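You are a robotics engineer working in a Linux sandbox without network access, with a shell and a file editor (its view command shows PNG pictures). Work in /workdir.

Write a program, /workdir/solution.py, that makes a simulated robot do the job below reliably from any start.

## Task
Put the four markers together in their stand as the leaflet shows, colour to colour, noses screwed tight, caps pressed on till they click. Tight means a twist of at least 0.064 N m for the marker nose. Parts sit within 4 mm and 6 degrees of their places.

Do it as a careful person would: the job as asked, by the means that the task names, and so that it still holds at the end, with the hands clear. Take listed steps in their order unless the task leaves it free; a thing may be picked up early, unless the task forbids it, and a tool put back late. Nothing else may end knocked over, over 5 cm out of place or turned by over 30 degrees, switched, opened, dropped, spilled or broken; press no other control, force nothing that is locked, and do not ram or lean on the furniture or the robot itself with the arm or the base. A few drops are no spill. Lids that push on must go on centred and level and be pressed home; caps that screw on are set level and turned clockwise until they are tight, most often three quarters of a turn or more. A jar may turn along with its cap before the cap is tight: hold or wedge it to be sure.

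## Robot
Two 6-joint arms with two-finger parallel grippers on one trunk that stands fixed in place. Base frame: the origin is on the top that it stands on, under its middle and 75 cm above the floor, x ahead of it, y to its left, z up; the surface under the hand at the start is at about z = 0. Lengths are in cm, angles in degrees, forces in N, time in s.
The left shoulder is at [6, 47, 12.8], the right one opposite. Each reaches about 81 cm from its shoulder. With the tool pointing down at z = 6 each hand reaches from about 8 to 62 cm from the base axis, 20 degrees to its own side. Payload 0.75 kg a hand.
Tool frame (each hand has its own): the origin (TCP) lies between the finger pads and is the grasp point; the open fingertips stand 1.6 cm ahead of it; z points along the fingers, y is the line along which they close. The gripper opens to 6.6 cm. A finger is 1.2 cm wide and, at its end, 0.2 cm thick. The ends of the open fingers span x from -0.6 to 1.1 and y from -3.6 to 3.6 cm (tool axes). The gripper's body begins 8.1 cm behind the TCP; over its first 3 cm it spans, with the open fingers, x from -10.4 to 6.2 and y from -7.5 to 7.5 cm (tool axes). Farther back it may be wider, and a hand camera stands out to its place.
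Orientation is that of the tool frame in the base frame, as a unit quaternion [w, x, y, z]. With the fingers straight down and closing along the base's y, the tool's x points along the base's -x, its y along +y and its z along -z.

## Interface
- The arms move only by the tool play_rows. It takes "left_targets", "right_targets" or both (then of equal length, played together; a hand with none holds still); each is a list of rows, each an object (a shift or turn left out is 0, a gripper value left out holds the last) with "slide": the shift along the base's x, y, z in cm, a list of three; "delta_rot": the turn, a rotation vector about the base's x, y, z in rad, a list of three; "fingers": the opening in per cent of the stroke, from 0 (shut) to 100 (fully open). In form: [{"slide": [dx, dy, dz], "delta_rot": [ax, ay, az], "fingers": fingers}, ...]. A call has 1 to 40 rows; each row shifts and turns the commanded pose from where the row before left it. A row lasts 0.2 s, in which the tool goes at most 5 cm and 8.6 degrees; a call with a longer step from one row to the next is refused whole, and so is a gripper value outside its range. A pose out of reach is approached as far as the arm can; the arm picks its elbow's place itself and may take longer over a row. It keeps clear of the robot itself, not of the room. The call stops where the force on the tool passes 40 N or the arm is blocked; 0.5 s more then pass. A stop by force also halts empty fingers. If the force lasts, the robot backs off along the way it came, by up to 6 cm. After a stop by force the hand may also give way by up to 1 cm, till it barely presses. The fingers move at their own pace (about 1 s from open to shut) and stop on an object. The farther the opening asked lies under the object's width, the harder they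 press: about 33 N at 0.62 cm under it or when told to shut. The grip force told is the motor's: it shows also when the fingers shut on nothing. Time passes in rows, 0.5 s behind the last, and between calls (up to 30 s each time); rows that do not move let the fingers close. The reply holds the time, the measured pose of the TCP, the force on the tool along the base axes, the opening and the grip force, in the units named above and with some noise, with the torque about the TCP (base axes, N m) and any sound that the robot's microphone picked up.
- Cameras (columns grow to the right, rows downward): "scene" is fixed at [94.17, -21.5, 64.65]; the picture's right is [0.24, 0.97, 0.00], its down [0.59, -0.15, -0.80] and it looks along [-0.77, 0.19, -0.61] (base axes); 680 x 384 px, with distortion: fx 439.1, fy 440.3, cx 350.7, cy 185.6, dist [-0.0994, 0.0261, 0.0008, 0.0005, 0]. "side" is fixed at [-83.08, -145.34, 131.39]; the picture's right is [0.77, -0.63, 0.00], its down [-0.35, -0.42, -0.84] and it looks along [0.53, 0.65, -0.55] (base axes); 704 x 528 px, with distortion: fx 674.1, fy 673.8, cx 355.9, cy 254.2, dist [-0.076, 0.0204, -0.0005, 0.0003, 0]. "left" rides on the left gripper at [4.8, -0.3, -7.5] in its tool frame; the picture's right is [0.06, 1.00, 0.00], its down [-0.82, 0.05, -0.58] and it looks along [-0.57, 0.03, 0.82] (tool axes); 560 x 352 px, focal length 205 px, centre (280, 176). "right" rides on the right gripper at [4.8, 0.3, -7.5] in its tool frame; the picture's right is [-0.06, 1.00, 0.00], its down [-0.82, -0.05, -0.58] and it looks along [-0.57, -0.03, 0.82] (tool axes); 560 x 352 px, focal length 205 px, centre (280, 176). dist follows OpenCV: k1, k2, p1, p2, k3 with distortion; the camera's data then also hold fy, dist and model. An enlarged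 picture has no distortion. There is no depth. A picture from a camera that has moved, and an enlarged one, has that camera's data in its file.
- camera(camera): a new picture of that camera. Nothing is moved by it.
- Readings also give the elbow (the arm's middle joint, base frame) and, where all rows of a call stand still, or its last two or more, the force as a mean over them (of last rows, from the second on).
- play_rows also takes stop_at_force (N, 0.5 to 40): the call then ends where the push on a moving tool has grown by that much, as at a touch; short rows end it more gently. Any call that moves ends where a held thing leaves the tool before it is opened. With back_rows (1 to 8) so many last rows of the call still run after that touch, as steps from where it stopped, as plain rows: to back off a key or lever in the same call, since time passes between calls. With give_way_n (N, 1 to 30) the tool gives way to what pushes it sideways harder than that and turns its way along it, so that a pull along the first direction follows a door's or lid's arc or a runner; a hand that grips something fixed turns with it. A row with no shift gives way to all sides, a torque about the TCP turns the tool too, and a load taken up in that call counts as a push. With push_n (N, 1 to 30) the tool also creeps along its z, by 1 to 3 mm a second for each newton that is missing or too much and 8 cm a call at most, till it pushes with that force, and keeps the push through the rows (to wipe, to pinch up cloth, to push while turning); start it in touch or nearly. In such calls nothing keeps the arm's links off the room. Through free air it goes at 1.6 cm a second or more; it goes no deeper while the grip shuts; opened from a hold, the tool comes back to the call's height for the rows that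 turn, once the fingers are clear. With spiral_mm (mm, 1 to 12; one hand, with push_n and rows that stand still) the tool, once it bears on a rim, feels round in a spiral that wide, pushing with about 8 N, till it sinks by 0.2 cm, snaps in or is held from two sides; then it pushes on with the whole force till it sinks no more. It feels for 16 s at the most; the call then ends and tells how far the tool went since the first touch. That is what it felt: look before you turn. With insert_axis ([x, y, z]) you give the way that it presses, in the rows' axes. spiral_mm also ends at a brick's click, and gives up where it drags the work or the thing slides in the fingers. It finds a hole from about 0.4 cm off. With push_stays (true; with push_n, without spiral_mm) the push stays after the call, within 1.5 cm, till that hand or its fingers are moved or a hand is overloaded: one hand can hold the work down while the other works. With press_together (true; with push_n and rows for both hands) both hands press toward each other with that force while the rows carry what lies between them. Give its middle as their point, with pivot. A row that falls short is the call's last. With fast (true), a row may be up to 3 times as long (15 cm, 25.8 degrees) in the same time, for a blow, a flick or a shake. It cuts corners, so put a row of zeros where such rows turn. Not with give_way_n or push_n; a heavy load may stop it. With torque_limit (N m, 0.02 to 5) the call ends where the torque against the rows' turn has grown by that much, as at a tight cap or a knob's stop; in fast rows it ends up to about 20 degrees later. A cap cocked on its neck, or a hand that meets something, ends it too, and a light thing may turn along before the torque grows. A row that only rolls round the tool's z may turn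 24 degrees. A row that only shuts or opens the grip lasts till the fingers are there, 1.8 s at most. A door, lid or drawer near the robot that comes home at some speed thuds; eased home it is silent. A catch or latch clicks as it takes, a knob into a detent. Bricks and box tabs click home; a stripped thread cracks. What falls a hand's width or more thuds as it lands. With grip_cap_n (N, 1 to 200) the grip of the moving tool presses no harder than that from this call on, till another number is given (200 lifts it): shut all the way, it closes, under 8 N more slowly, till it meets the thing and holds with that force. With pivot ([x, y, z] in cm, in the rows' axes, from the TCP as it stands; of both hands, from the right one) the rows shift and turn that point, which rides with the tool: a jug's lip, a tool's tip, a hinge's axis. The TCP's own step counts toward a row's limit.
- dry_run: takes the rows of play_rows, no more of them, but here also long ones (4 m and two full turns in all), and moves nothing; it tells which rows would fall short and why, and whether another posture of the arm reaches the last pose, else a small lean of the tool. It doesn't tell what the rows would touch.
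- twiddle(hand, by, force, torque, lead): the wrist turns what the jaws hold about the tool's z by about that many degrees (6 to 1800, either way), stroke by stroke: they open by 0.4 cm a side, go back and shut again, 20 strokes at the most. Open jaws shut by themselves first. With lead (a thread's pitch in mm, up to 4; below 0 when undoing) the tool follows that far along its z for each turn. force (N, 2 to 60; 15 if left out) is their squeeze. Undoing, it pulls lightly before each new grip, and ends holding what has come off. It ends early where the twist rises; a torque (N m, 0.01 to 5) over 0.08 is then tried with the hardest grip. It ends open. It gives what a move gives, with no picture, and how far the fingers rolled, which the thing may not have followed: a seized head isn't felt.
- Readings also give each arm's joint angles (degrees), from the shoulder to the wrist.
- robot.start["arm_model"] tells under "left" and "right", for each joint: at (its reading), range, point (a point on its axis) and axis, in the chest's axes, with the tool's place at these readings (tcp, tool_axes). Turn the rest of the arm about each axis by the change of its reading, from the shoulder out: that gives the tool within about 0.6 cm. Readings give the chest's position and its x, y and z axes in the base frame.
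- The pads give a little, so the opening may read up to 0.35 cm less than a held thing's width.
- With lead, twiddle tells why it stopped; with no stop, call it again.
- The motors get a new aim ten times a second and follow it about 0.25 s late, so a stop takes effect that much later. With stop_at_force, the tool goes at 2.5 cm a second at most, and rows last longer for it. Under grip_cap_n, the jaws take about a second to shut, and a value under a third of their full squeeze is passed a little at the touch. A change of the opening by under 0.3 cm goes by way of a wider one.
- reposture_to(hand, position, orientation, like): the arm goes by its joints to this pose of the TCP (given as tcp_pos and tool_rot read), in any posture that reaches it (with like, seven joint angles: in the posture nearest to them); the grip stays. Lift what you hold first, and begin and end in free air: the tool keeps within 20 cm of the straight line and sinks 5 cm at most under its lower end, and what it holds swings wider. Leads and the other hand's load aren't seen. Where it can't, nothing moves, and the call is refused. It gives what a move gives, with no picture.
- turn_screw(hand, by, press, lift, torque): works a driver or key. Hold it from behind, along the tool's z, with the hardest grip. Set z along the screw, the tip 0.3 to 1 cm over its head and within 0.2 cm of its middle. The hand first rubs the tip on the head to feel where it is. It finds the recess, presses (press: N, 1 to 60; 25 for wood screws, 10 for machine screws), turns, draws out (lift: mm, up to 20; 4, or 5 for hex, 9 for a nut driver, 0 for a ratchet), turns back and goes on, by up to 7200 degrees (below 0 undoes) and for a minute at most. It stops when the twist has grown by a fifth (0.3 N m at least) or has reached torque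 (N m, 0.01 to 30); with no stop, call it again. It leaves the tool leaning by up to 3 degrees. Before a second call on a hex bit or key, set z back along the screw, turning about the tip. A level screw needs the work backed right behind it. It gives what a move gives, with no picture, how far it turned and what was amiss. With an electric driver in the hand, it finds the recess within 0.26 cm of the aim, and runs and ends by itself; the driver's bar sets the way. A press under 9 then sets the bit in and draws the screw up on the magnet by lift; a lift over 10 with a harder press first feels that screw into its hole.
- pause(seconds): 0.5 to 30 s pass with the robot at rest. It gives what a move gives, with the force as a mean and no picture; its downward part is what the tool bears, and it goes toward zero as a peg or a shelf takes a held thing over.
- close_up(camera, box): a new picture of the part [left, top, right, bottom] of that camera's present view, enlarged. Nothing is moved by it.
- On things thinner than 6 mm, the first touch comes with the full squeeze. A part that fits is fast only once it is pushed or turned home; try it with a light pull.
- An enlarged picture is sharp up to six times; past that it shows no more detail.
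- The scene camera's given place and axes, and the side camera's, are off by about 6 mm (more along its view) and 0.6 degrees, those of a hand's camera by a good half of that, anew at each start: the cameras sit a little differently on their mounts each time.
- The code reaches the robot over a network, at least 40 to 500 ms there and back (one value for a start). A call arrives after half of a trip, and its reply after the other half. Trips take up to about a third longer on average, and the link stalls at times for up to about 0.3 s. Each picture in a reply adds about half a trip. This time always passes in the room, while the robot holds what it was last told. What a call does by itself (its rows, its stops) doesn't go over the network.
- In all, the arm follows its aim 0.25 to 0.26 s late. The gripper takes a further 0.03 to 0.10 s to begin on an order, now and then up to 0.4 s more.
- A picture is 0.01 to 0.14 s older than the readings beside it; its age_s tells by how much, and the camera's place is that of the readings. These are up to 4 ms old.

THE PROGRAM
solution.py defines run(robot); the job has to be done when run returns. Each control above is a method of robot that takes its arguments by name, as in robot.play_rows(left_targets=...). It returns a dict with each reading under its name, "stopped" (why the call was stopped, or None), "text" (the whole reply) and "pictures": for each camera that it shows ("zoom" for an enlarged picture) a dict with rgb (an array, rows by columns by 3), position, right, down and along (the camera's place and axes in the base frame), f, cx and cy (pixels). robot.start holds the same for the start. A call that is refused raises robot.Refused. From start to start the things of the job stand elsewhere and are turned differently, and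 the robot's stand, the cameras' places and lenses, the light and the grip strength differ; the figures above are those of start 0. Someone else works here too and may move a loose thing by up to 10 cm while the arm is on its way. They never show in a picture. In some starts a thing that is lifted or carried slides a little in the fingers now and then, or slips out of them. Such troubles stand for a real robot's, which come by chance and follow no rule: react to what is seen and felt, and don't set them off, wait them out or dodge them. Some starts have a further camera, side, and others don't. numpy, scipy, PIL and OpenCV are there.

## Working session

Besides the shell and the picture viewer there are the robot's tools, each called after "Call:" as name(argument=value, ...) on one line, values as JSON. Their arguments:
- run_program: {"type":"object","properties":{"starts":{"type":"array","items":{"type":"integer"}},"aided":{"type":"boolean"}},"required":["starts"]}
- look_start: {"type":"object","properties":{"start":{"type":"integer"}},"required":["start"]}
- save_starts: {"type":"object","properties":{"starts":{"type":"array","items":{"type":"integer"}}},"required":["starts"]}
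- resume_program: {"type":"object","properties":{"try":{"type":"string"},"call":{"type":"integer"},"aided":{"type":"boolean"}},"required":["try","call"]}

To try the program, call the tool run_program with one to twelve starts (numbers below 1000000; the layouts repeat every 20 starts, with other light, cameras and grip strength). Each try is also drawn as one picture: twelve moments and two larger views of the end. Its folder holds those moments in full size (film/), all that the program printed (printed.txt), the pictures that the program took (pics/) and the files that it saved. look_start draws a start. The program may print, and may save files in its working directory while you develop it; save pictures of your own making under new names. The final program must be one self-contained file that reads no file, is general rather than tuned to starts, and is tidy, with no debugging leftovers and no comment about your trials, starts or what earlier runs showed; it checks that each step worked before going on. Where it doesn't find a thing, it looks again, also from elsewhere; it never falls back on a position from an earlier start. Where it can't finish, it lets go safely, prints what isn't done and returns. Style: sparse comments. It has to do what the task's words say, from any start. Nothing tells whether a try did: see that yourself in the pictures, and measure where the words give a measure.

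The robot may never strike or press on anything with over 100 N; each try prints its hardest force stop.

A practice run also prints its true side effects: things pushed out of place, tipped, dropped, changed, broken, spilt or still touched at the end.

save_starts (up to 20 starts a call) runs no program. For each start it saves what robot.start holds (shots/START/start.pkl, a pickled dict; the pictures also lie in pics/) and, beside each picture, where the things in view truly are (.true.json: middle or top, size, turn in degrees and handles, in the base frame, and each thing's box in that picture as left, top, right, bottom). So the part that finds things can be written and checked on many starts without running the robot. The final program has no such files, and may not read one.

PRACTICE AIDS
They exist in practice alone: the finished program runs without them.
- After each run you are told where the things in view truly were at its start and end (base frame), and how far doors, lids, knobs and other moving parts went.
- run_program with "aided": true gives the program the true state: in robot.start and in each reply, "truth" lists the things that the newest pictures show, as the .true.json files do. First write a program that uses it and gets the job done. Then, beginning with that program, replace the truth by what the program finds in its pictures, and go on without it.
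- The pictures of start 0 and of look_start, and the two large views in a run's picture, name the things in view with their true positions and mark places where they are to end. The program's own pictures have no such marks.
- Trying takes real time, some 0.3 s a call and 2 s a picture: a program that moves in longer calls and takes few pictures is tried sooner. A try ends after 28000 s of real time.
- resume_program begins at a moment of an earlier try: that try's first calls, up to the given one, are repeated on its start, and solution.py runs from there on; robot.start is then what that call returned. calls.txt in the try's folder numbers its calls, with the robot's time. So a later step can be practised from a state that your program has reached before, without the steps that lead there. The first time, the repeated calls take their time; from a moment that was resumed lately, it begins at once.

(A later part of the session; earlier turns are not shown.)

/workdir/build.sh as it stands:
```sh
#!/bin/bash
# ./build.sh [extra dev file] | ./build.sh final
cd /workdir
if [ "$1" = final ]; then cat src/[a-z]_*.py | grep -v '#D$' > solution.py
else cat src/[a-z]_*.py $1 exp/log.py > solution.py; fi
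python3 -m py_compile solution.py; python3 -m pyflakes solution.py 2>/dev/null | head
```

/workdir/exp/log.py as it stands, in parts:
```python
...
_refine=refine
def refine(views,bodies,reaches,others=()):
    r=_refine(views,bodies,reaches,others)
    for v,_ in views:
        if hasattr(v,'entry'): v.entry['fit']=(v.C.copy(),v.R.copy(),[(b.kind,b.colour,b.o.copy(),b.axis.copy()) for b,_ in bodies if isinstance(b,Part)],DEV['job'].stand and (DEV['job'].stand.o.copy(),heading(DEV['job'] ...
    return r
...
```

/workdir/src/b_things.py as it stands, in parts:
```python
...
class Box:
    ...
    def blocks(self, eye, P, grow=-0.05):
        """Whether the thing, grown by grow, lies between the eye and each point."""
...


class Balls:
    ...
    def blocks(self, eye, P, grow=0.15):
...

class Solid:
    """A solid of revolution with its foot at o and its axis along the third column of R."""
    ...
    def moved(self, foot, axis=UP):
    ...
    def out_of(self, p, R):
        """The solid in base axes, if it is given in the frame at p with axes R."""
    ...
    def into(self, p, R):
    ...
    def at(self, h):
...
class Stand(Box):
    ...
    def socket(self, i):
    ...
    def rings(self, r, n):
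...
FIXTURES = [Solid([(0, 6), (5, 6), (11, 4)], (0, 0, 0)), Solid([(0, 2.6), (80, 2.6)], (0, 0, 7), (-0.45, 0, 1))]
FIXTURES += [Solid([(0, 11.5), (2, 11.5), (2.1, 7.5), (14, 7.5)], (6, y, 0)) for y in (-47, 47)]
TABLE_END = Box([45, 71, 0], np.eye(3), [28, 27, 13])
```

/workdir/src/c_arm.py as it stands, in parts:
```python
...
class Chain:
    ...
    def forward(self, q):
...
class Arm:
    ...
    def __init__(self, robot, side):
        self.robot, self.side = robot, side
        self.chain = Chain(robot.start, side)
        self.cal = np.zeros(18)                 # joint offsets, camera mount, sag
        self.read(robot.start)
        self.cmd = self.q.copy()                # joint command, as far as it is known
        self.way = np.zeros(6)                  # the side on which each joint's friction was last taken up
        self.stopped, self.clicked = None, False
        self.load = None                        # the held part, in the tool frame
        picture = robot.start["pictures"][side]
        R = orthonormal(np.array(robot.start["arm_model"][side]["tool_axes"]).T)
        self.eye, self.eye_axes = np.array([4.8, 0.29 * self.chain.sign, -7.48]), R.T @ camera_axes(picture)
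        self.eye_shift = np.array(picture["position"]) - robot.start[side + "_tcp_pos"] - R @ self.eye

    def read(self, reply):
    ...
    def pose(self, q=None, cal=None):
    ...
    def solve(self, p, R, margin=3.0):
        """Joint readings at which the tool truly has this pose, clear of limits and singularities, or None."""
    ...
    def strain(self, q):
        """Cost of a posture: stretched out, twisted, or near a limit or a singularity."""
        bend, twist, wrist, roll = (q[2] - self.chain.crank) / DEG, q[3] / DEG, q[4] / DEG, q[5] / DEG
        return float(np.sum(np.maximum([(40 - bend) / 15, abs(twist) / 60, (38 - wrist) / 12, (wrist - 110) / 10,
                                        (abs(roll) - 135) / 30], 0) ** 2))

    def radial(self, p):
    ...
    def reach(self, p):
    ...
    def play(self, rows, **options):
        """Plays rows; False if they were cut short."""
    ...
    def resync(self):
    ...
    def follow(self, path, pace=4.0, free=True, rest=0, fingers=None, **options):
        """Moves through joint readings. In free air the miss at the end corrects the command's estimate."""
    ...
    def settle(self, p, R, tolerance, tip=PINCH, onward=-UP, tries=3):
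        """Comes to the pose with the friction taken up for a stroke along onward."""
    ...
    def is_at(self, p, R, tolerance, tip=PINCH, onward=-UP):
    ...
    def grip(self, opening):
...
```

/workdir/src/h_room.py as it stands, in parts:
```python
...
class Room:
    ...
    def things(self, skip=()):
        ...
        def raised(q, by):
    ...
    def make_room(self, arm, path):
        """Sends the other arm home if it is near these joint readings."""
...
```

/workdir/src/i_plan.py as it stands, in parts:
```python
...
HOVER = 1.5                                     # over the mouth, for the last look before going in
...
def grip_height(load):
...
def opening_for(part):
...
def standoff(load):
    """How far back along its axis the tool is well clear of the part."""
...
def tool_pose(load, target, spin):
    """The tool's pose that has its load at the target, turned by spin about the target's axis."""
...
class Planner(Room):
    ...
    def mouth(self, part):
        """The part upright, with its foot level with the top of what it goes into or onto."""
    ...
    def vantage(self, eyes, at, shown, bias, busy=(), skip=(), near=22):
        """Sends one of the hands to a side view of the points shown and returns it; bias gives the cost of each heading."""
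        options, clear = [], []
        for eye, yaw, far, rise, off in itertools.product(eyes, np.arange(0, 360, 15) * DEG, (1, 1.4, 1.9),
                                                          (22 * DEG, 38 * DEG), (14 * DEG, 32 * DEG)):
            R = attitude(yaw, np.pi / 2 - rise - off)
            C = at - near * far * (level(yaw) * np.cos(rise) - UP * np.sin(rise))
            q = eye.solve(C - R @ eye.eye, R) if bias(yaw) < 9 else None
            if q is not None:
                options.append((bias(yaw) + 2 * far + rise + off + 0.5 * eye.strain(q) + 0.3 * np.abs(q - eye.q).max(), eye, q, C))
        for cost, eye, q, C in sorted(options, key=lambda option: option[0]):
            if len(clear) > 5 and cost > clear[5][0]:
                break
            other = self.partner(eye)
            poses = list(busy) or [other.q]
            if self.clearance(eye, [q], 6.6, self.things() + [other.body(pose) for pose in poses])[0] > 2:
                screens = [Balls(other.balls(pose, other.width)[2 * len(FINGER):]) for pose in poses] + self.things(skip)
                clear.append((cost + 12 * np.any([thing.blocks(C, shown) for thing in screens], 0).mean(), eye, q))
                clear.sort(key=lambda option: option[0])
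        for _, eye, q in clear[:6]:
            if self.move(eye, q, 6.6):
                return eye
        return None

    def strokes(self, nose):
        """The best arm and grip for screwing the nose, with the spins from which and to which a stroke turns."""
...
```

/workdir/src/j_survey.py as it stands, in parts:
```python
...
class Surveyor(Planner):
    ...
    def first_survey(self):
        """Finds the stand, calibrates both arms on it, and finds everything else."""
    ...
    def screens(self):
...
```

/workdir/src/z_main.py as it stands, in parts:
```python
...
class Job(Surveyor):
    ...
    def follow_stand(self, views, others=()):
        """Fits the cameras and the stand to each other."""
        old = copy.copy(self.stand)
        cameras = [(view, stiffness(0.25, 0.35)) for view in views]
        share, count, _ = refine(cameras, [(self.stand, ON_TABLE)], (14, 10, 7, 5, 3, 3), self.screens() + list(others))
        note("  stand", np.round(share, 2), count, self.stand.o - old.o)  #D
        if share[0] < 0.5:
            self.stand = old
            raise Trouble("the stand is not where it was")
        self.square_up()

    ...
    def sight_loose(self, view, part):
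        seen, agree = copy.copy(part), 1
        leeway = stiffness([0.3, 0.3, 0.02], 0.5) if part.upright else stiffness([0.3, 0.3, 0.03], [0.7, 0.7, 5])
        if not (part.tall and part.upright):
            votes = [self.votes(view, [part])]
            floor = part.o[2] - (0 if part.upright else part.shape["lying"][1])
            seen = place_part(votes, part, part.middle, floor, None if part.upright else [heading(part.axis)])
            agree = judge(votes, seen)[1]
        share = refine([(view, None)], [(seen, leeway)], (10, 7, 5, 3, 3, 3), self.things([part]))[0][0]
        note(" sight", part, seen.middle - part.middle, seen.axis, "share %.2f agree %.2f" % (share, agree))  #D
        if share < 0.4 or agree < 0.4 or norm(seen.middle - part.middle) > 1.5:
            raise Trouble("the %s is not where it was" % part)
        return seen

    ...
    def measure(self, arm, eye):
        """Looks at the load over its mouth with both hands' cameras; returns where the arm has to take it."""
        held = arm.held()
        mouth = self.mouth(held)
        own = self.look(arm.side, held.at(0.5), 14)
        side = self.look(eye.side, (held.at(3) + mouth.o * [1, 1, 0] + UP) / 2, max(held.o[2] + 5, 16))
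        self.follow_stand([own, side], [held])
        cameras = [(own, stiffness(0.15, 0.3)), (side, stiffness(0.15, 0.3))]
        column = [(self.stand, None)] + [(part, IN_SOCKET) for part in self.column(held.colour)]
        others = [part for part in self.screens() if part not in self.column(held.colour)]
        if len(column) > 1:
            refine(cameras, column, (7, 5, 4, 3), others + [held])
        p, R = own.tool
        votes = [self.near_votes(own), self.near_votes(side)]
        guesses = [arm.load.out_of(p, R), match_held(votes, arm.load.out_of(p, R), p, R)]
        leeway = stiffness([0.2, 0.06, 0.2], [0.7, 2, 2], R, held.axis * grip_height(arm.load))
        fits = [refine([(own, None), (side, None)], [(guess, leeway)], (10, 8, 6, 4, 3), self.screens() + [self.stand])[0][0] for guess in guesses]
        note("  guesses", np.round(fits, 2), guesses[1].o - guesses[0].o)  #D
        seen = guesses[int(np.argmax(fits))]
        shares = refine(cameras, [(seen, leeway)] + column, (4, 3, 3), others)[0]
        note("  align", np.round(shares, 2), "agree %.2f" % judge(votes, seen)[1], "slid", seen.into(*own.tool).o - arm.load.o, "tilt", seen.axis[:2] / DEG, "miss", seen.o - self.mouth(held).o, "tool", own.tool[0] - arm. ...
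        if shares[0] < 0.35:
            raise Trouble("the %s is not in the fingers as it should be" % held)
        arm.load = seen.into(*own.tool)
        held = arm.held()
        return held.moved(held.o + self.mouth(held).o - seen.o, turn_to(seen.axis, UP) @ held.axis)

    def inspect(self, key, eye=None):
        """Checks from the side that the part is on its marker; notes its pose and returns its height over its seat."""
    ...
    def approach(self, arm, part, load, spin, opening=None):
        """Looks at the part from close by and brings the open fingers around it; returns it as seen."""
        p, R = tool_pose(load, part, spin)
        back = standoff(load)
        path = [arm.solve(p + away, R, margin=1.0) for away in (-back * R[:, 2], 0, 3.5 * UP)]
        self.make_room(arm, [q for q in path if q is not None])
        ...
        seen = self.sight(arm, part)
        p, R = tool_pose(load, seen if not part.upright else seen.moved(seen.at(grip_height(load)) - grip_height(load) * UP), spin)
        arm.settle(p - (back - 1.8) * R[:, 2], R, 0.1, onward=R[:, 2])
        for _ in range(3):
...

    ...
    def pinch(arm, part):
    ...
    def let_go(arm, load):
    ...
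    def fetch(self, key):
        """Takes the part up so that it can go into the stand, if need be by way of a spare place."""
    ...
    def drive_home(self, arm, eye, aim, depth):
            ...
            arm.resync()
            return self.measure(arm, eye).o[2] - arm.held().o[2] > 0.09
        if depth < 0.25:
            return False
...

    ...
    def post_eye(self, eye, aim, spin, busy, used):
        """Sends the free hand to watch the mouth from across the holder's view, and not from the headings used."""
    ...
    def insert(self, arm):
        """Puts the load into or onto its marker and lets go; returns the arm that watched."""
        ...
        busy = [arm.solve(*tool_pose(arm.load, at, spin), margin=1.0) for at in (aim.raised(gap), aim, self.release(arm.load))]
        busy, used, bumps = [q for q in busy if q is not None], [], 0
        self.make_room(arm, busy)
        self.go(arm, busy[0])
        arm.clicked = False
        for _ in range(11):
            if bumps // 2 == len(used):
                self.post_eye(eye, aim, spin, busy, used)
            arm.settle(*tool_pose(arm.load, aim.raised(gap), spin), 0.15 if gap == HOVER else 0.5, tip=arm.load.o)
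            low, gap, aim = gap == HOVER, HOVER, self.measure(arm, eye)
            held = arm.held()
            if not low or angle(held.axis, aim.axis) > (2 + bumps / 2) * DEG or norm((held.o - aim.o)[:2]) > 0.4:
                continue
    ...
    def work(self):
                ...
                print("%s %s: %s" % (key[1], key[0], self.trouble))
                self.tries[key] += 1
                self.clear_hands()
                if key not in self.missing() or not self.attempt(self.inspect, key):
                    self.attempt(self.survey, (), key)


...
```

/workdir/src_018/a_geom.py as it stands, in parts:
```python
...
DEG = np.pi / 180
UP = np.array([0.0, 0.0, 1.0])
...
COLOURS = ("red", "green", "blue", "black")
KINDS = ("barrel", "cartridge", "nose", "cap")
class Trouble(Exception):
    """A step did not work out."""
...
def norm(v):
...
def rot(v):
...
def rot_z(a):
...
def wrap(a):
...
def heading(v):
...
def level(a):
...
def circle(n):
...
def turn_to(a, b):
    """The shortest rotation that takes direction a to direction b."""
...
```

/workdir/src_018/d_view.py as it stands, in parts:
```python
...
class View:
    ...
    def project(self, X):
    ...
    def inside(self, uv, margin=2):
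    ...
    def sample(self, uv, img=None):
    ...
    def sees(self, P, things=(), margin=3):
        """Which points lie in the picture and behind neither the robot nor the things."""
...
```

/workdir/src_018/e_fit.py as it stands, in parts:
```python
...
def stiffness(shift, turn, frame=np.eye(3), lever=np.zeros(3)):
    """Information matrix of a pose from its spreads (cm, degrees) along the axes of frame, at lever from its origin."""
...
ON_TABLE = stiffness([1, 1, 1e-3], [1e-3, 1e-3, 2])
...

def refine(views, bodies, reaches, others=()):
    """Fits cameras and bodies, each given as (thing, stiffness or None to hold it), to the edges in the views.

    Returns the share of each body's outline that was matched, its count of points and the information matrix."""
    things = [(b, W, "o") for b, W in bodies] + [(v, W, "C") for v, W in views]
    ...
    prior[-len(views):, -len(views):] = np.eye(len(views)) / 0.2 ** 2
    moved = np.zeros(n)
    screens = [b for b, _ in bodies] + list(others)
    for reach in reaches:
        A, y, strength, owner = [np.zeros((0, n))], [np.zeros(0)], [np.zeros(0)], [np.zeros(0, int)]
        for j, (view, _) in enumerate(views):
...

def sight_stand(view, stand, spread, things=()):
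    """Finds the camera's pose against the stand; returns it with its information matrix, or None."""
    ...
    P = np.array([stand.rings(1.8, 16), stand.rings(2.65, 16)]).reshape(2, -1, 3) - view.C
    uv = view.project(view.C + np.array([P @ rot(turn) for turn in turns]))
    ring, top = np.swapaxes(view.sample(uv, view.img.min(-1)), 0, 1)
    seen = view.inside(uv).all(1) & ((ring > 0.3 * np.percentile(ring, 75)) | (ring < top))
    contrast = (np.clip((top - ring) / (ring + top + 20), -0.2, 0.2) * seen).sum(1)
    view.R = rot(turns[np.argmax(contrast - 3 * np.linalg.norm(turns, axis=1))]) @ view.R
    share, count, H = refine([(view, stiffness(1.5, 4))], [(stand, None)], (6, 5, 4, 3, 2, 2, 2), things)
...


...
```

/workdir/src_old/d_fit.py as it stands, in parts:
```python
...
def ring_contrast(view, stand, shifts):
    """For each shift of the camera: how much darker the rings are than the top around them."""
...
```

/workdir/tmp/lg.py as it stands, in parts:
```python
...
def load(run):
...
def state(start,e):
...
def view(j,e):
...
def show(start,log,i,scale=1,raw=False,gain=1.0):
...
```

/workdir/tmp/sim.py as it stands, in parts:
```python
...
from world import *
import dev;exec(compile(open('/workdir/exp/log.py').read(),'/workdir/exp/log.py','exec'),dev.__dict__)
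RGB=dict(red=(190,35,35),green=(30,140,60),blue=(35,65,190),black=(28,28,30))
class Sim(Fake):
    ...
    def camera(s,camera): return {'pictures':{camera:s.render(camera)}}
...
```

View /workdir/tmp/m.png

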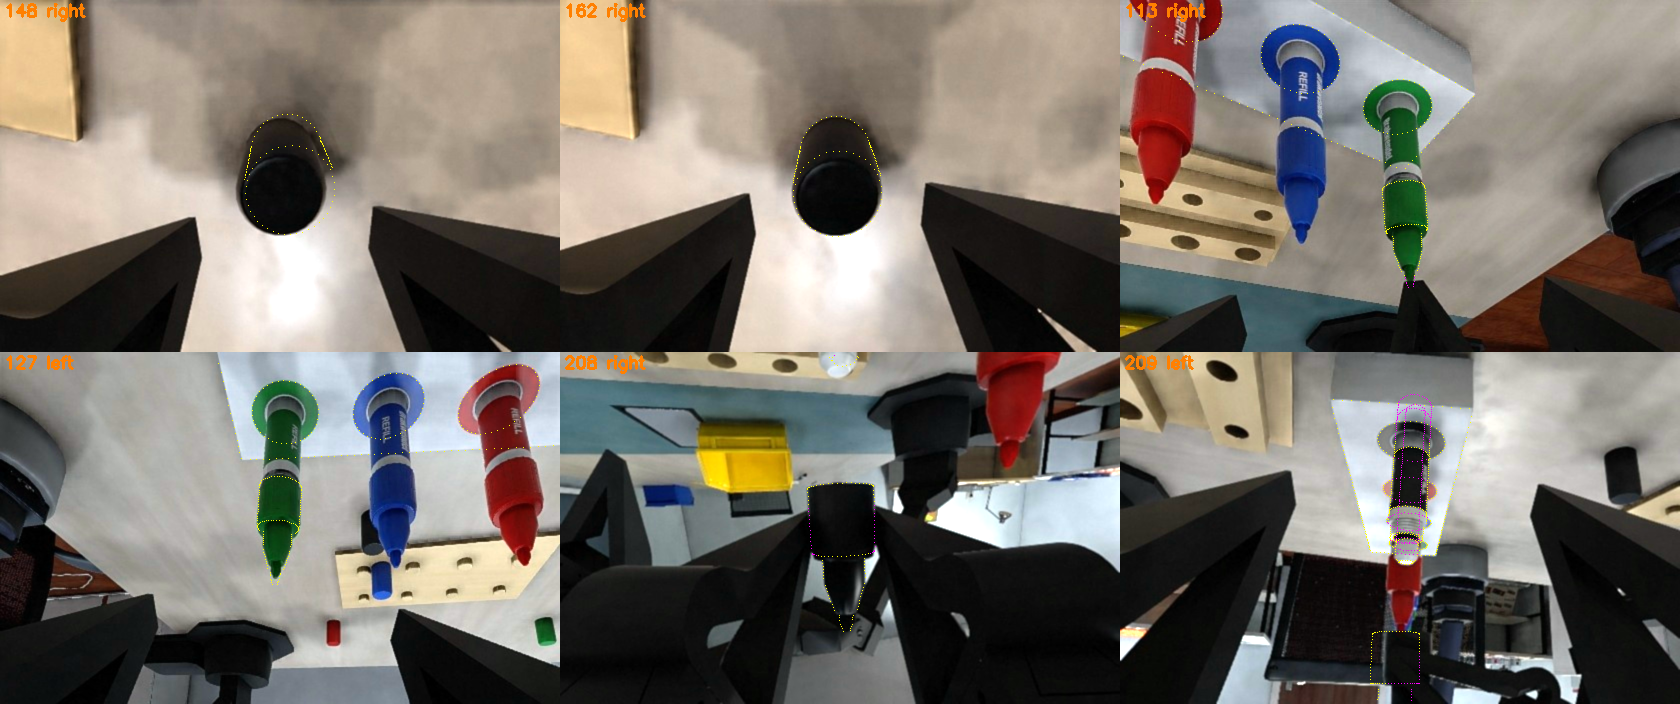

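```bash
cd /workdir; rm -rf src_022; cp -r src src_022; python3 - <<'E'
def sub(f,a,b):
    s=open('src/'+f).read(); assert s.count(a)==1,(f,a,s.count(a)); open('src/'+f,'w').write(s.replace(a,b))
# snags
sub('c_arm.py',"        self.load = None                        # the held part, in the tool frame\n",
"        self.load = None                        # the held part, in the tool frame\n        self.snags = []                         # joint readings at which a step went wrong\n")
sub('c_arm.py','''"""Cost of a posture: stretched out, twisted, or near a limit or a singularity."""''','''"""Cost of a posture: stretched out, twisted, or near a limit, a singularity or a snag."""''')
sub('c_arm.py','''        return float(np.sum(np.maximum([(40 - bend) / 15, abs(twist) / 60, (38 - wrist) / 12, (wrist - 110) / 10,
                                        (abs(roll) - 135) / 30], 0) ** 2))
''','''        parts = [(40 - bend) / 15, abs(twist) / 60, (38 - wrist) / 12, (wrist - 110) / 10, (abs(roll) - 135) / 30]
        return float(np.sum(np.maximum(parts, 0) ** 2)) + sum(3 * np.exp(-(norm(q - snag) / (28 * DEG)) ** 2) for snag in self.snags)
''')
sub('z_main.py','''                self.tries[key] += 1
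''','''                self.tries[key] += 1
                for arm in self.arms.values():
                    arm.snags.append(arm.q)
''')
sub('b_things.py',"Solid([(0, 11.5), (2, 11.5), (2.1, 7.5), (14, 7.5)], (6, y, 0))","Solid([(0, 12.5), (6, 12.5), (10, 9), (16, 9)], (6, y, 0))")
# coarse ring search
sub('e_fit.py','''def refine(views, bodies, reaches, others=()):
    """Fits cameras and bodies, each given as (thing, stiffness or None to hold it), to the edges in the views.

''','''def refine(views, bodies, reaches, others=(), shifts=()):
    """Fits cameras and bodies, each given as (thing, stiffness or None to hold it), to the edges in the views.

    The search starts with the cameras moved by the shifts.
''')
sub('e_fit.py','''    moved = np.zeros(n)
''','''    moved = np.zeros(n)
    for k, shift in enumerate(shifts, len(bodies)):
        things[k][0].C, moved[6 * k:6 * k + 3] = things[k][0].C + shift, shift
''')
sub('e_fit.py','''def sight_stand(view, stand, spread, things=()):''','''def ring_contrast(view, P):
    """For each set of points on the stand's rings and just outside them, how much lighter the latter are."""
    uv = view.project(P)
    ring, top = np.swapaxes(view.sample(uv, view.img.min(-1)), 0, 1)
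    seen = view.inside(uv).all(1) & ((ring > 0.3 * np.percentile(ring, 75)) | (ring < top))
    return (np.clip((top - ring) / (ring + top + 20), -0.2, 0.2) * seen).sum(1)


def ring_shift(view, stand, things):
    """The camera's shift across its view that brings the stand's rings to where they show."""
    P = np.array([stand.rings(r, 24).reshape(-1, 3) for r in (1.9, 2.45)])
    P = P[:, view.sees(P[0], things) & view.sees(P[1], things)]
    if P.shape[1] < 12:
        return np.zeros(3)
    shifts = np.array(list(itertools.product(np.arange(-1.5, 1.6, 0.15), repeat=2))) @ view.R[:, :2].T
    return shifts[np.argmax(ring_contrast(view, P - shifts[:, None, None]) - 0.03 * P.shape[1] * np.linalg.norm(shifts, axis=1))]


def sight_stand(view, stand, spread, things=()):''')
sub('e_fit.py','''    uv = view.project(view.C + np.array([P @ rot(turn) for turn in turns]))
    ring, top = np.swapaxes(view.sample(uv, view.img.min(-1)), 0, 1)
    seen = view.inside(uv).all(1) & ((ring > 0.3 * np.percentile(ring, 75)) | (ring < top))
    contrast = (np.clip((top - ring) / (ring + top + 20), -0.2, 0.2) * seen).sum(1)
''','''    contrast = ring_contrast(view, view.C + np.array([P @ rot(turn) for turn in turns]))
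''')
sub('z_main.py','''        old = copy.copy(self.stand)
        cameras = [(view, stiffness(0.25, 0.35)) for view in views]
        share, count, _ = refine(cameras, [(self.stand, ON_TABLE)], (14, 10, 7, 5, 3, 3), self.screens() + list(others))
        note("  stand", np.round(share, 2), count, self.stand.o - old.o)  #D
        if share[0] < 0.5:
''','''        old, things = copy.copy(self.stand), self.screens() + list(others)
        cameras = [(view, stiffness(0.25, 0.35)) for view in views]
        shifts = [ring_shift(view, old, things) for view in views]
        share, count, _ = refine(cameras, [(self.stand, ON_TABLE)], (14, 10, 7, 5, 3, 3), things, shifts)
        note("  stand", np.round(share, 2), count, self.stand.o - old.o, np.linalg.norm(shifts, axis=1))  #D
        if share[0] < 0.65:
''')
s=open('exp/log.py').read()
s=s.replace("def refine(views,bodies,reaches,others=()):\n    r=_refine(views,bodies,reaches,others)","def refine(views,bodies,reaches,others=(),shifts=()):\n    r=_refine(views,bodies,reaches,others,shifts)")
open('exp/log.py','w').write(s)
E
cat tmp/dev.py | head -30
cat > tmp/e8.py <<'E'
from lg import *
import re,dev
OUT=[]
def note(*a): OUT.append(a)
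dev.note=note
rs=dev.ring_shift
rng=np.random.default_rng(0)
res=[]
for r in sys.argv[2:]:
    start,log=load(r);L=open('/workdir/runs/%03d_start%s/notes.txt'%(int(r.split(':')[0]),r.split(':')[1])).read().split('\n')
    idx=[]
    for a,b in zip(L,L[1:]+['']):
        m=re.search(r' p(\d+)   stand \[([0-9.]+)',a)
        if m: idx.append((int(m[1]),2 if 'guesses' in b else 1,float(m[2])))
    for i,n,old in idx:
        if old>0.86 and rng.random()>float(sys.argv[1]): continue
        row=[]
        for mode,off in (('old',0),('new',0),('old',1.0),('new',1.0)):
            e=log[i];j=state(start,e);vs=[view(j,log[k]) for k in range(i-n+1,i+1)]
            held=[a.held() for a in j.arms.values() if a.load]
            if off:
                g=np.random.default_rng(i);a=g.uniform(0,6.28);vs[-1].C=vs[-1].C+off*vs[-1].R@[np.cos(a),np.sin(a),g.normal(0,.4)]
            dev.ring_shift=rs if mode=='new' else lambda *a:np.zeros(3)
            try: j.follow_stand(vs,held)
            except Trouble: pass
            row.append(OUT[-1][1][0])
            if mode=='new' and not off: sh=OUT[-1][4].max()
        res.append(row+[sh])
        if row[1]<0.86 or row[1]<row[0]-.03 or row[3]<0.8: print(r,i,n,old,np.round(row,2),round(sh,2))
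res=np.array(res);print(len(res),(res[:,:4]<0.8).mean(0),np.percentile(res[:,4],[50,90,99]))
E
cd tmp; timeout 560 python3 e8.py 0.3 22:304 22:310 22:311 22:314 22:317 22:318 18:200 18:205
```

```text
import pickle,types,glob,sys,time,json,os
sys.path.insert(0,'/workdir/tmp')
from mont import mont
for f in sorted(glob.glob('/workdir/src/[a-z]_*.py')): exec(compile(open(f).read(),f,'exec'))
np.set_printoptions(precision=2,suppress=True,linewidth=190)
def draw(view,bodies,scale=1,col=(0,255,255),gain=1.0,things=()):
    im=cv2.resize(np.clip(view.img[...,::-1]*gain,0,255).astype(np.uint8),None,fx=scale,fy=scale,interpolation=cv2.INTER_CUBIC)
    for b in bodies:
        P=b.outline(view.C)[0];uv=view.project(P);ok=view.inside(uv);P,uv=P[ok],uv[ok]
        if not len(P): continue
        fm=~view.sees(P,[o for o in list(bodies)+list(things) if o is not b])
        for u,m in zip(uv,fm):
            u=tuple(int(x) for x in ((u+.5)*scale-.5).round())
            if scale>1.5: cv2.circle(im,u,1,(255,0,255) if m else col,-1)
            else: im[u[1],u[0]]=(255,0,255) if m else col
    return im
def truths(s):
    seen={}
    for f in glob.glob(f'/workdir/shots/{s%20}/pics/*.true.json'):
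        for t in json.load(open(f))['things']: seen[(t['name'],tuple(t['centre']))]=t
    return list(seen.values())
class Stub:
    class Refused(Exception): pass
    def __init__(s,start): s.start=start
def unpack(e):
    p=dict(e['pic']);p['rgb']=cv2.imdecode(p['rgb'],1);return p
def setarms(j,e,cal=True):
    for k,a in j.arms.items():
        d=e['arms'][k];a.q=d['q'].copy();a.width=d['width']
        if cal: a.cal=d['cal'].copy()
22:304 77 1 0.21 [0.23 0.45 0.4  0.4 ] 0.64
22:304 78 1 0.61 [0.63 0.61 0.66 0.6 ] 0.6
22:304 79 1 0.61 [0.64 0.64 0.22 0.54] 0.15
22:304 80 1 0.49 [0.49 0.49 0.48 0.46] 0.0
22:310 112 2 0.99 [0.99 0.99 0.69 0.69] 0.0
22:311 47 1 0.82 [0.76 0.76 0.3  0.75] 0.0
22:314 69 1 0.86 [0.82 0.82 0.54 0.81] 0.62
22:314 89 1 0.84 [0.85 0.85 0.44 0.8 ] 0.62
22:314 187 2 0.66 [0.66 0.92 0.7  0.63] 0.81
22:317 63 1 0.85 [0.8 0.8 0.4 0.8] 0.0
22:317 68 2 0.86 [0.85 0.85 0.58 0.87] 0.0
22:317 69 1 0.82 [0.78 0.78 0.15 0.76] 0.0
22:317 88 2 0.81 [0.82 0.82 0.19 0.96] 0.0
22:317 89 1 0.81 [0.87 0.87 0.24 0.79] 0.0
22:317 180 2 1.0 [1.   1.   0.79 0.79] 0.0
22:318 37 1 0.96 [0.83 0.83 0.19 0.87] 0.0
22:318 43 1 0.84 [0.77 0.82 0.17 0.76] 0.15
18:200 90 1 1.0 [1.   1.   0.19 0.19] 0.0
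148 [0.09 0.04 0.73 0.08] [0.   0.38 0.81]
```

```bash
cd /workdir; python3 - <<'E'
def sub(f,a,b):
    s=open('src/'+f).read(); assert s.count(a)==1,(f,a,s.count(a)); open('src/'+f,'w').write(s.replace(a,b))
sub('z_main.py','''        share = refine([(view, None)], [(seen, leeway)], (10, 7, 5, 3, 3, 3), self.things([part]))[0][0]
        note(" sight", part, seen.middle - part.middle, seen.axis,''','''        guesses = [seen.moved(seen.o + shift, seen.axis) for shift in [0, *(0.25 * circle(4))]]
        shares = [refine([(view, None)], [(guess, leeway)], (10, 7, 5, 3, 3, 3), self.things([part]))[0][0] for guess in guesses]
        share, seen = max(shares), guesses[int(np.argmax(np.add(shares, [0.05, 0, 0, 0, 0])))]
        note(" sight", part, seen.middle - part.middle, seen.axis,''')
sub('z_main.py','''        p, R = tool_pose(load, part, spin)
        back = standoff(load)
''','''        def around(it):
            return tool_pose(load, it.moved(it.at(grip_height(load)) - grip_height(load) * UP) if it.upright else it, spin)

        p, R = around(part)
        back = standoff(load)
''')
sub('z_main.py','''        p, R = tool_pose(load, seen if not part.upright else seen.moved(seen.at(grip_height(load)) - grip_height(load) * UP), spin)
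''','''        p, R = around(seen)
''')
sub('z_main.py','''"""Looks at the load over its mouth with both hands' cameras; returns where the arm has to take it."""''','''"""Looks at the load over its mouth with both hands' cameras; returns where it has to go and how well it showed."""''')
sub('z_main.py','''        if shares[0] < 0.35:
            raise Trouble("the %s is not in the fingers as it should be" % held)
        arm.load = seen.into(*own.tool)
        held = arm.held()
        return held.moved(held.o + self.mouth(held).o - seen.o, turn_to(seen.axis, UP) @ held.axis)
''','''        if shares[0] > 0.4:
            arm.load = seen.into(*own.tool)
        held, seen = arm.held(), arm.load.out_of(*own.tool)
        return held.moved(held.o + self.mouth(held).o - seen.o, turn_to(seen.axis, UP) @ held.axis), shares[0]
''')
sub('z_main.py','''            return self.measure(arm, eye).o[2] - arm.held().o[2] > 0.09
''','''            aim, shown = self.measure(arm, eye)
            return shown > 0.4 and aim.o[2] - arm.held().o[2] > 0.09
''')
sub('z_main.py','''        busy, used, bumps = [q for q in busy if q is not None], [], 0
''','''        busy, used, bumps, doubts = [q for q in busy if q is not None], [], 0, 0
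''')
sub('z_main.py','''        for _ in range(11):
            if bumps // 2 == len(used):
                self.post_eye(eye, aim, spin, busy, used)
            arm.settle(*tool_pose(arm.load, aim.raised(gap), spin), 0.15 if gap == HOVER else 0.5, tip=arm.load.o)
            low, gap, aim = gap == HOVER, HOVER, self.measure(arm, eye)
            held = arm.held()
''','''        for _ in range(13):
            if bumps // 2 + doubts == len(used):
                self.post_eye(eye, aim, spin, busy, used)
            arm.settle(*tool_pose(arm.load, aim.raised(gap), spin), 0.15 if gap == HOVER else 0.5, tip=arm.load.o)
            seen_aim, shown = self.measure(arm, eye)
            if shown < (0.66, 0.58, 0.5, 0.4)[doubts]:
                doubts += 1
                if doubts > 3:
                    raise Trouble("the %s is not in the fingers as it should be" % arm.load)
                continue
            low, gap, aim, held = gap == HOVER, HOVER, seen_aim, arm.held()
''')
sub('i_plan.py','''                clear.append((cost + 12 * np.any([thing.blocks(C, shown) for thing in screens], 0).mean(), eye, q))
''','''                beyond = at + (at - C) * at[2] / (C[2] - at[2])
                dark = max(np.any([thing.blocks(beyond, shown) for thing in FIXTURES], 0).mean(), beyond[0] < -5)
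                clear.append((cost + 12 * np.any([thing.blocks(C, shown) for thing in screens], 0).mean() + 2 * dark, eye, q))
''')
E
grep -n "def circle" -A4 src/a_geom.py; sed -n '/def insert/,/does not go in/p' src/z_main.py
```

```text
71:def circle(n):
72-    a = np.arange(n) * 2 * np.pi / n
73-    return np.c_[np.cos(a), np.sin(a), 0 * a]
74-
75-
    def insert(self, arm):
        """Puts the load into or onto its marker and lets go; returns the arm that watched."""
        way = self.way_in(arm, arm.load)
        if way is None:
            self.put_aside(arm)
            return self.insert(self.fetch(self.known_ends[-1].key))
        spin, eye, aim, gap = way[1], self.partner(arm), self.mouth(arm.load), self.first_hover(arm.load)
        note("insert", aim, aim.o, "spin %.0f" % (spin / DEG))  #D
        busy = [arm.solve(*tool_pose(arm.load, at, spin), margin=1.0) for at in (aim.raised(gap), aim, self.release(arm.load))]
        busy, used, bumps, doubts = [q for q in busy if q is not None], [], 0, 0
        self.make_room(arm, busy)
        self.go(arm, busy[0])
        arm.clicked = False
        for _ in range(13):
            if bumps // 2 + doubts == len(used):
                self.post_eye(eye, aim, spin, busy, used)
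            arm.settle(*tool_pose(arm.load, aim.raised(gap), spin), 0.15 if gap == HOVER else 0.5, tip=arm.load.o)
            seen_aim, shown = self.measure(arm, eye)
            if shown < (0.66, 0.58, 0.5, 0.4)[doubts]:
                doubts += 1
                if doubts > 3:
                    raise Trouble("the %s is not in the fingers as it should be" % arm.load)
                continue
            low, gap, aim, held = gap == HOVER, HOVER, seen_aim, arm.held()
            if not low or angle(held.axis, aim.axis) > (2 + bumps / 2) * DEG or norm((held.o - aim.o)[:2]) > 0.4:
                continue
            feel = 0.07 * (bumps > 2) * level(2.2 * bumps)
            if self.drive_home(arm, eye, aim, self.enter(arm, aim.o + feel, 0.12 if held.kind == "cap" else 0.05)):
                self.let_go(arm, arm.load)
                return eye
            arm.slide(arm.pose()[0] + UP * (aim.o[2] + HOVER + 0.5 - arm.held().o[2]), pace=1.0)
            bumps += 1
            if held.kind == "cap" and bumps == 2:
                arm.load = arm.load.reversed()
                raise Trouble("the %s is the wrong way up" % held)
        raise Trouble("the %s does not go in" % arm.load)
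```

```bash
cd /workdir; cat > exp/t21.py <<'E'


def _drift_test(self):
    self.first_survey()
    far = lambda c: min(a.reach(self.socket(c)) for a in self.arms.values())
    colour = max(COLOURS, key=far)
    for kind in KINDS[:3]:
        key = kind, colour
        eye = self.insert(self.fetch(key)); self.inspect(key, eye)
    nose = self.parts['nose', colour]
    arm, load, first, last = self.strokes(nose.moved(nose.o))
    spin = (first + last) / 2
    note('lean', arm.side, np.arctan2(-load.axis[0], -load.axis[2]) / DEG, first / DEG, last / DEG, arm.reach(nose.o))
    sweep = [arm.solve(*tool_pose(load, nose.moved(nose.o), a), margin=1.0) for a in np.linspace(first, last, 9)]
    self.make_room(arm, [q for q in sweep if q is not None])
    at = self.approach(arm, nose, load, spin)
    out = level(arm.radial(at.o)); frame = np.array([out, np.cross(UP, out), UP]).T
    def off(): return (load.out_of(*arm.pose()).at(1.7) - at.at(1.7))
    def show(): return (off() @ frame).round(2)
    def swing(by, step, shift, wait, **options):
        p, R = arm.pose()
        n = int(abs(by) / (step * DEG)) + 1
        if R[2, 2] < -0.99:
            axis = arm.chain.forward(arm.cmd)[1][:, 2]
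            rows = [{} for _ in range(wait)] + [{"delta_rot": (axis * by / n).tolist()} for _ in range(n)]
            rows[0]['slide'] = shift.round(2).tolist()
            arm.play(rows, **options)
        else:
            turns = [rot_z(-a) for a in np.r_[np.zeros(wait), np.linspace(0, by, n + 1)[1:]]]
            path = [arm.solve(at.o + turn @ (p + shift - at.o), turn @ R, margin=0.5) for turn in turns]
            arm.follow(list(itertools.takewhile(lambda q: q is not None, path)), free=False, **options)
        return by / 2 + wrap(heading(R[:, 1]) - heading(arm.pose()[1][:, 1]) - by / 2)
    for name, pre, centre, tilt, wait in (('A', 3, 0, 0, 0), ('B', 3, 1, 0, 0), ('C', 3, 1, 8, 0), ('D', 3, 1, 15, 0), ('E', 0, 1, 0, 4), ('F', 0, 1, 10, 4)) * 2:
        for span, step in ((70, 4), (30, 4)):
            start = (first + last + 70 * DEG) / 2
            self.swing(arm, at.o, spin - start, 23)
            if not arm.is_at(*tool_pose(load, at, start), 0.12):
                arm.settle(*tool_pose(load, at, start), 0.1, tries=2)
            self.pinch(arm, nose)
            e = [show()]
            force = dict(push_n=16, insert_axis=(-UP * np.cos(tilt * DEG) - out * np.sin(tilt * DEG)).tolist())
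            if pre:
                arm.play([{} for _ in range(pre)], **force); e.append(show())
            arm.resync()
            gone = swing(span * DEG, step, -centre * off() * [1, 1, 0], wait, torque_limit=0.25, **force)
            e.append(show()); f = (np.array(arm.reply[arm.side + '_force']) @ frame).round(); w = arm.width; stop = arm.stopped
            arm.grip(opening_for(nose)); e.append(show()); arm.resync()
            spin = start - gone
            T = self.robot.camera(camera='scene').get('truth') or [] if span == 30 else []
            note('DR', name, span, '%.0f' % (gone / DEG), *e, f, 'w%.2f' % w, (stop or '')[:50], [(t['centre'][:2], t['yaw']) for t in T if t['name'] == 'marker stand'])
    self.let_go(arm, load)
Job.work = _drift_test
E
./build.sh exp/t21.py; cat tmp/sim2.py | head -20; timeout 400 python3 tmp/sim.py 104 | tail -3; grep "DR\|lean" tmp/notes.txt | head -5
```

```text
from sim import *
exec(compile(open('/workdir/exp/t20.py').read(),'t20','exec'),dev.__dict__)
os.chdir('/workdir/tmp');s=Sim(int(sys.argv[1]));dev.run(s)
   SIM fitted black cap [0.02 0.01 0.  ]
all four markers are assembled
clock 1339 cpu 158 real 138 pics 148
  58.0 #42 p19 pick green barrel [35.4  33.9   5.55] left lean 28 spin 15
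  89.2 #65 p25 pick blue barrel [47.   33.9   5.55] left lean 15 spin 345
 126.2 #89 p31 pick red barrel [29.6  33.9   5.55] left lean 15 spin 330
 164.8 #113 p37 pick black barrel [41.2  33.9   5.55] left lean 0 spin 75
 209.8 #137 p43 pick green cartridge [41.2 26.9  6.1] left lean 28 spin 345
```

```bash
cd /workdir; sed -i 's/t20/t21/g' tmp/sim2.py; sed -i "s/f = (np.array(arm.reply\[arm.side + '_force'\])/f = (np.array(arm.reply.get(arm.side + '_force', [0,0,0]))/" exp/t21.py; cd tmp; timeout 400 python3 sim2.py 104 | tail -5 | cut -c1-200; cd ..; ./build.sh exp/t21.py
```

```text
   SIM fitted green barrel [ 0.03 -0.03 -0.  ]
   SIM fitted green cartridge [ 0.02 -0.02  1.82]
   SIM fitted green nose [ 0.01 -0.02  0.6 ]
not done: red barrel, green barrel, blue barrel, black barrel, red cartridge, green cartridge, blue cartridge, black cartridge, red nose, green nose, blue nose, black nose, red cap, green cap, blue ca
clock 421 cpu 35 real 29 pics 53
```

Call:
run_program(starts=[324,331,330], aided=true)

```text
start 324: the program ran to its end; ended at 520 s after 306 calls; force stops 0; side effects: none; picture: runs/023_start324/film.png
truly, at the start (base frame, cm): marker stand middle [35.4, 0.3, 1.9], turned 0.0 degrees; marker barrel middle [41.0, 34.1, 5.6], turned -89.0 degrees; ink cartridge middle [35.3, 27.0, 6.1], turned -89.0 degrees; marker barrel middle [29.4, 34.0, 5.6], turned -89.0 degrees; ink cartridge middle [46.9, 27.1, 6.1], turned -89.0 degrees; marker barrel middle [46.8, 34.1, 5.6], turned -89.0 degrees; ink cartridge middle [29.5, 27.0, 6.1], turned -89.0 degrees; marker barrel middle [35.2, 34.0, 5.6], turned -89.0 degrees; ink cartridge middle [41.1, 27.1, 6.1], turned -89.0 degrees; marker nose middle [38.5, -33.7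, 3.0], turned 175.0 degrees; nib cap middle [38.7, -8.2, 2.0], turned -170.0 degrees; marker nose middle [46.1, 13.2, 3.0], turned 52.0 degrees; nib cap middle [31.8, -21.8, 2.8], turned -104.0 degrees; marker nose middle [18.0, -19.0, 1.1], turned 46.0 degrees; nib cap middle [46.5, -32.7, 2.0], turned -171.0 degrees; marker nose middle [29.5, -8.2, 3.0], turned 165.0 degrees
truly, at the end (base frame, cm): marker stand middle [35.4, 0.3, 1.9], turned 0.0 degrees; marker barrel middle [41.1, 34.1, 5.6], turned -89.0 degrees; ink cartridge middle [35.3, 27.0, 6.1], turned -89.0 degrees; marker barrel middle [29.5, 34.0, 5.6], turned -89.0 degrees; ink cartridge middle [46.9, 27.1, 6.1], turned -89.0 degrees; marker barrel middle [46.9, 34.1, 5.6], turned -89.0 degrees; ink cartridge middle [29.5, 27.0, 6.1], turned -89.0 degrees; marker barrel middle [45.3, 0.7, 5.5], turned 9.0 degrees; ink cartridge middle [45.4, 0.8, 6.4], turned -79.0 degrees; marker nose middle [38.5, -33.7, 3.0], turned 175.0 degrees; nib cap middle [38.7, -8.2, 2.0], turned -170.0 degrees; marker nose middle [46.1, 13.2, 3.0], turned 52.0 degrees; nib cap middle [31.8, -21.8, 2.8], turned -104.0 degrees; marker nose middle [18.0, -19.0, 1.1], turned 46.0 degrees; nib cap middle [46.5, -32.7, 2.0], turned -171.0 degrees; marker nose middle [45.3, 0.7, 12.4], turned 7.0 degrees
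not done: red barrel, green barrel, blue barrel, black barrel, red cartridge, green cartridge, blue cartridge, black cartridge, red nose, green nose, blue nose, black nose, red cap, green cap, blue cap, black cap
clock 520 cpu 33 real 762 pics 53

start 331: the program ran to its end; ended at 501 s after 307 calls; force stops 0; side effects: none; picture: runs/023_start331/film.png
truly, at the start (base frame, cm): marker stand middle [35.2, 0.2, 1.9], turned 173.0 degrees; marker barrel middle [41.9, 24.0, 5.6], turned -90.0 degrees; ink cartridge middle [36.1, 17.0, 6.1], turned -90.0 degrees; marker barrel middle [30.3, 24.0, 5.6], turned -90.0 degrees; ink cartridge middle [47.7, 17.0, 6.1], turned -90.0 degrees; marker barrel middle [47.7, 24.0, 5.6], turned -90.0 degrees; ink cartridge middle [30.3, 17.0, 6.1], turned -90.0 degrees; marker barrel middle [36.1, 24.0, 5.6], turned -90.0 degrees; ink cartridge middle [41.9, 17.0, 6.1], turned -90.0 degrees; marker nose middle [44.1, -28.9, 3.8], turned 36.0 degrees; nib cap middle [31.2, -14.5, 2.0], turned 138.0 degrees; marker nose middle [32.8, -41.2, 3.0], turned -23.0 degrees; nib cap middle [25.2, -40.0, 2.0], turned -151.0 degrees; marker nose middle [49.5, -30.9, 3.8], turned -120.0 degrees; nib cap middle [32.4, -22.7, 2.8], turned -78.0 degrees; marker nose middle [33.8, 9.8, 3.0], turned -71.0 degrees
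truly, at the end (base frame, cm): marker stand middle [35.2, 0.2, 1.9], turned 173.0 degrees; marker barrel middle [45.0, -1.5, 5.5], turned -111.0 degrees; ink cartridge middle [45.0, -1.5, 6.4], turned 8.0 degrees; marker barrel middle [30.3, 24.0, 5.6], turned -90.0 degrees; ink cartridge middle [47.7, 17.0, 6.1], turned -90.0 degrees; marker barrel middle [47.7, 24.0, 5.6], turned -90.0 degrees; ink cartridge middle [30.3, 17.0, 6.1], turned -90.0 degrees; marker barrel middle [36.1, 24.0, 5.6], turned -90.0 degrees; ink cartridge middle [41.9, 17.0, 6.1], turned -90.0 degrees; marker nose middle [45.0, -1.5, 12.4], turned -41.0 degrees; nib cap middle [31.2, -14.5, 2.0], turned 138.0 degrees; marker nose middle [32.8, -41.2, 3.0], turned -23.0 degrees; nib cap middle [25.2, -40.0, 2.0], turned -151.0 degrees; marker nose middle [49.5, -30.9, 3.8], turned -120.0 degrees; nib cap middle [32.4, -22.7, 2.8], turned -78.0 degrees; marker nose middle [33.8, 9.8, 3.0], turned -71.0 degrees
not done: red barrel, green barrel, blue barrel, black barrel, red cartridge, green cartridge, blue cartridge, black cartridge, red nose, green nose, blue nose, black nose, red cap, green cap, blue cap, black cap
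clock 500 cpu 30 real 738 pics 53

start 330: the program ran to its end; ended at 594 s after 319 calls; force stops 0; side effects: none; picture: runs/023_start330/film.png
truly, at the start (base frame, cm): marker stand middle [33.7, -10.5, 1.9], turned 1.0 degrees; marker barrel middle [41.9, 24.0, 5.6], turned -90.0 degrees; ink cartridge middle [36.1, 17.0, 6.1], turned -90.0 degrees; marker barrel middle [30.3, 24.0, 5.6], turned -90.0 degrees; ink cartridge middle [47.7, 17.0, 6.1], turned -90.0 degrees; marker barrel middle [47.7, 24.0, 5.6], turned -90.0 degrees; ink cartridge middle [30.3, 17.0, 6.1], turned -90.0 degrees; marker barrel middle [36.1, 24.0, 5.6], turned -90.0 degrees; ink cartridge middle [41.9, 17.0, 6.1], turned -90.0 degrees; marker nose middle [49.3, 8.4, 3.0], turned 29.0 degrees; nib cap middle [56.9, -28.2, 2.0], turned -177.0 degrees; marker nose middle [45.1, -18.2, 3.0], turned -4.0 degrees; nib cap middle [25.4, -18.3, 2.0], turned 41.0 degrees; marker nose middle [43.2, 8.7, 3.0], turned 142.0 degrees; nib cap middle [42.8, -39.9, 2.0], turned -55.0 degrees; marker nose middle [48.9, 0.3, 3.0], turned 95.0 degrees
truly, at the end (base frame, cm): marker stand middle [33.7, -10.5, 1.9], turned 1.0 degrees; marker barrel middle [41.9, 24.0, 5.6], turned -90.0 degrees; ink cartridge middle [36.1, 17.0, 6.1], turned -90.0 degrees; marker barrel middle [30.3, 24.0, 5.6], turned -90.0 degrees; ink cartridge middle [47.7, 17.0, 6.1], turned -90.0 degrees; marker barrel middle [47.7, 24.0, 5.6], turned -90.0 degrees; ink cartridge middle [30.3, 17.0, 6.1], turned -90.0 degrees; marker barrel middle [43.6, -9.7, 5.5], turned 175.0 degrees; ink cartridge middle [43.6, -9.6, 6.4], turned 4.0 degrees; marker nose middle [49.3, 8.4, 3.0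], turned 29.0 degrees; nib cap middle [56.9, -28.2, 2.0], turned -177.0 degrees; marker nose middle [45.1, -18.2, 3.0], turned -4.0 degrees; nib cap middle [25.4, -18.3, 2.0], turned 41.0 degrees; marker nose middle [43.2, 8.7, 3.0], turned 142.0 degrees; nib cap middle [42.8, -39.9, 2.0], turned -55.0 degrees; marker nose middle [43.6, -9.7, 12.4], turned -22.0 degrees
not done: red barrel, green barrel, blue barrel, black barrel, red cartridge, green cartridge, blue cartridge, black cartridge, red nose, green nose, blue nose, black nose, red cap, green cap, blue cap, black cap
clock 594 cpu 29 real 811 pics 53
```

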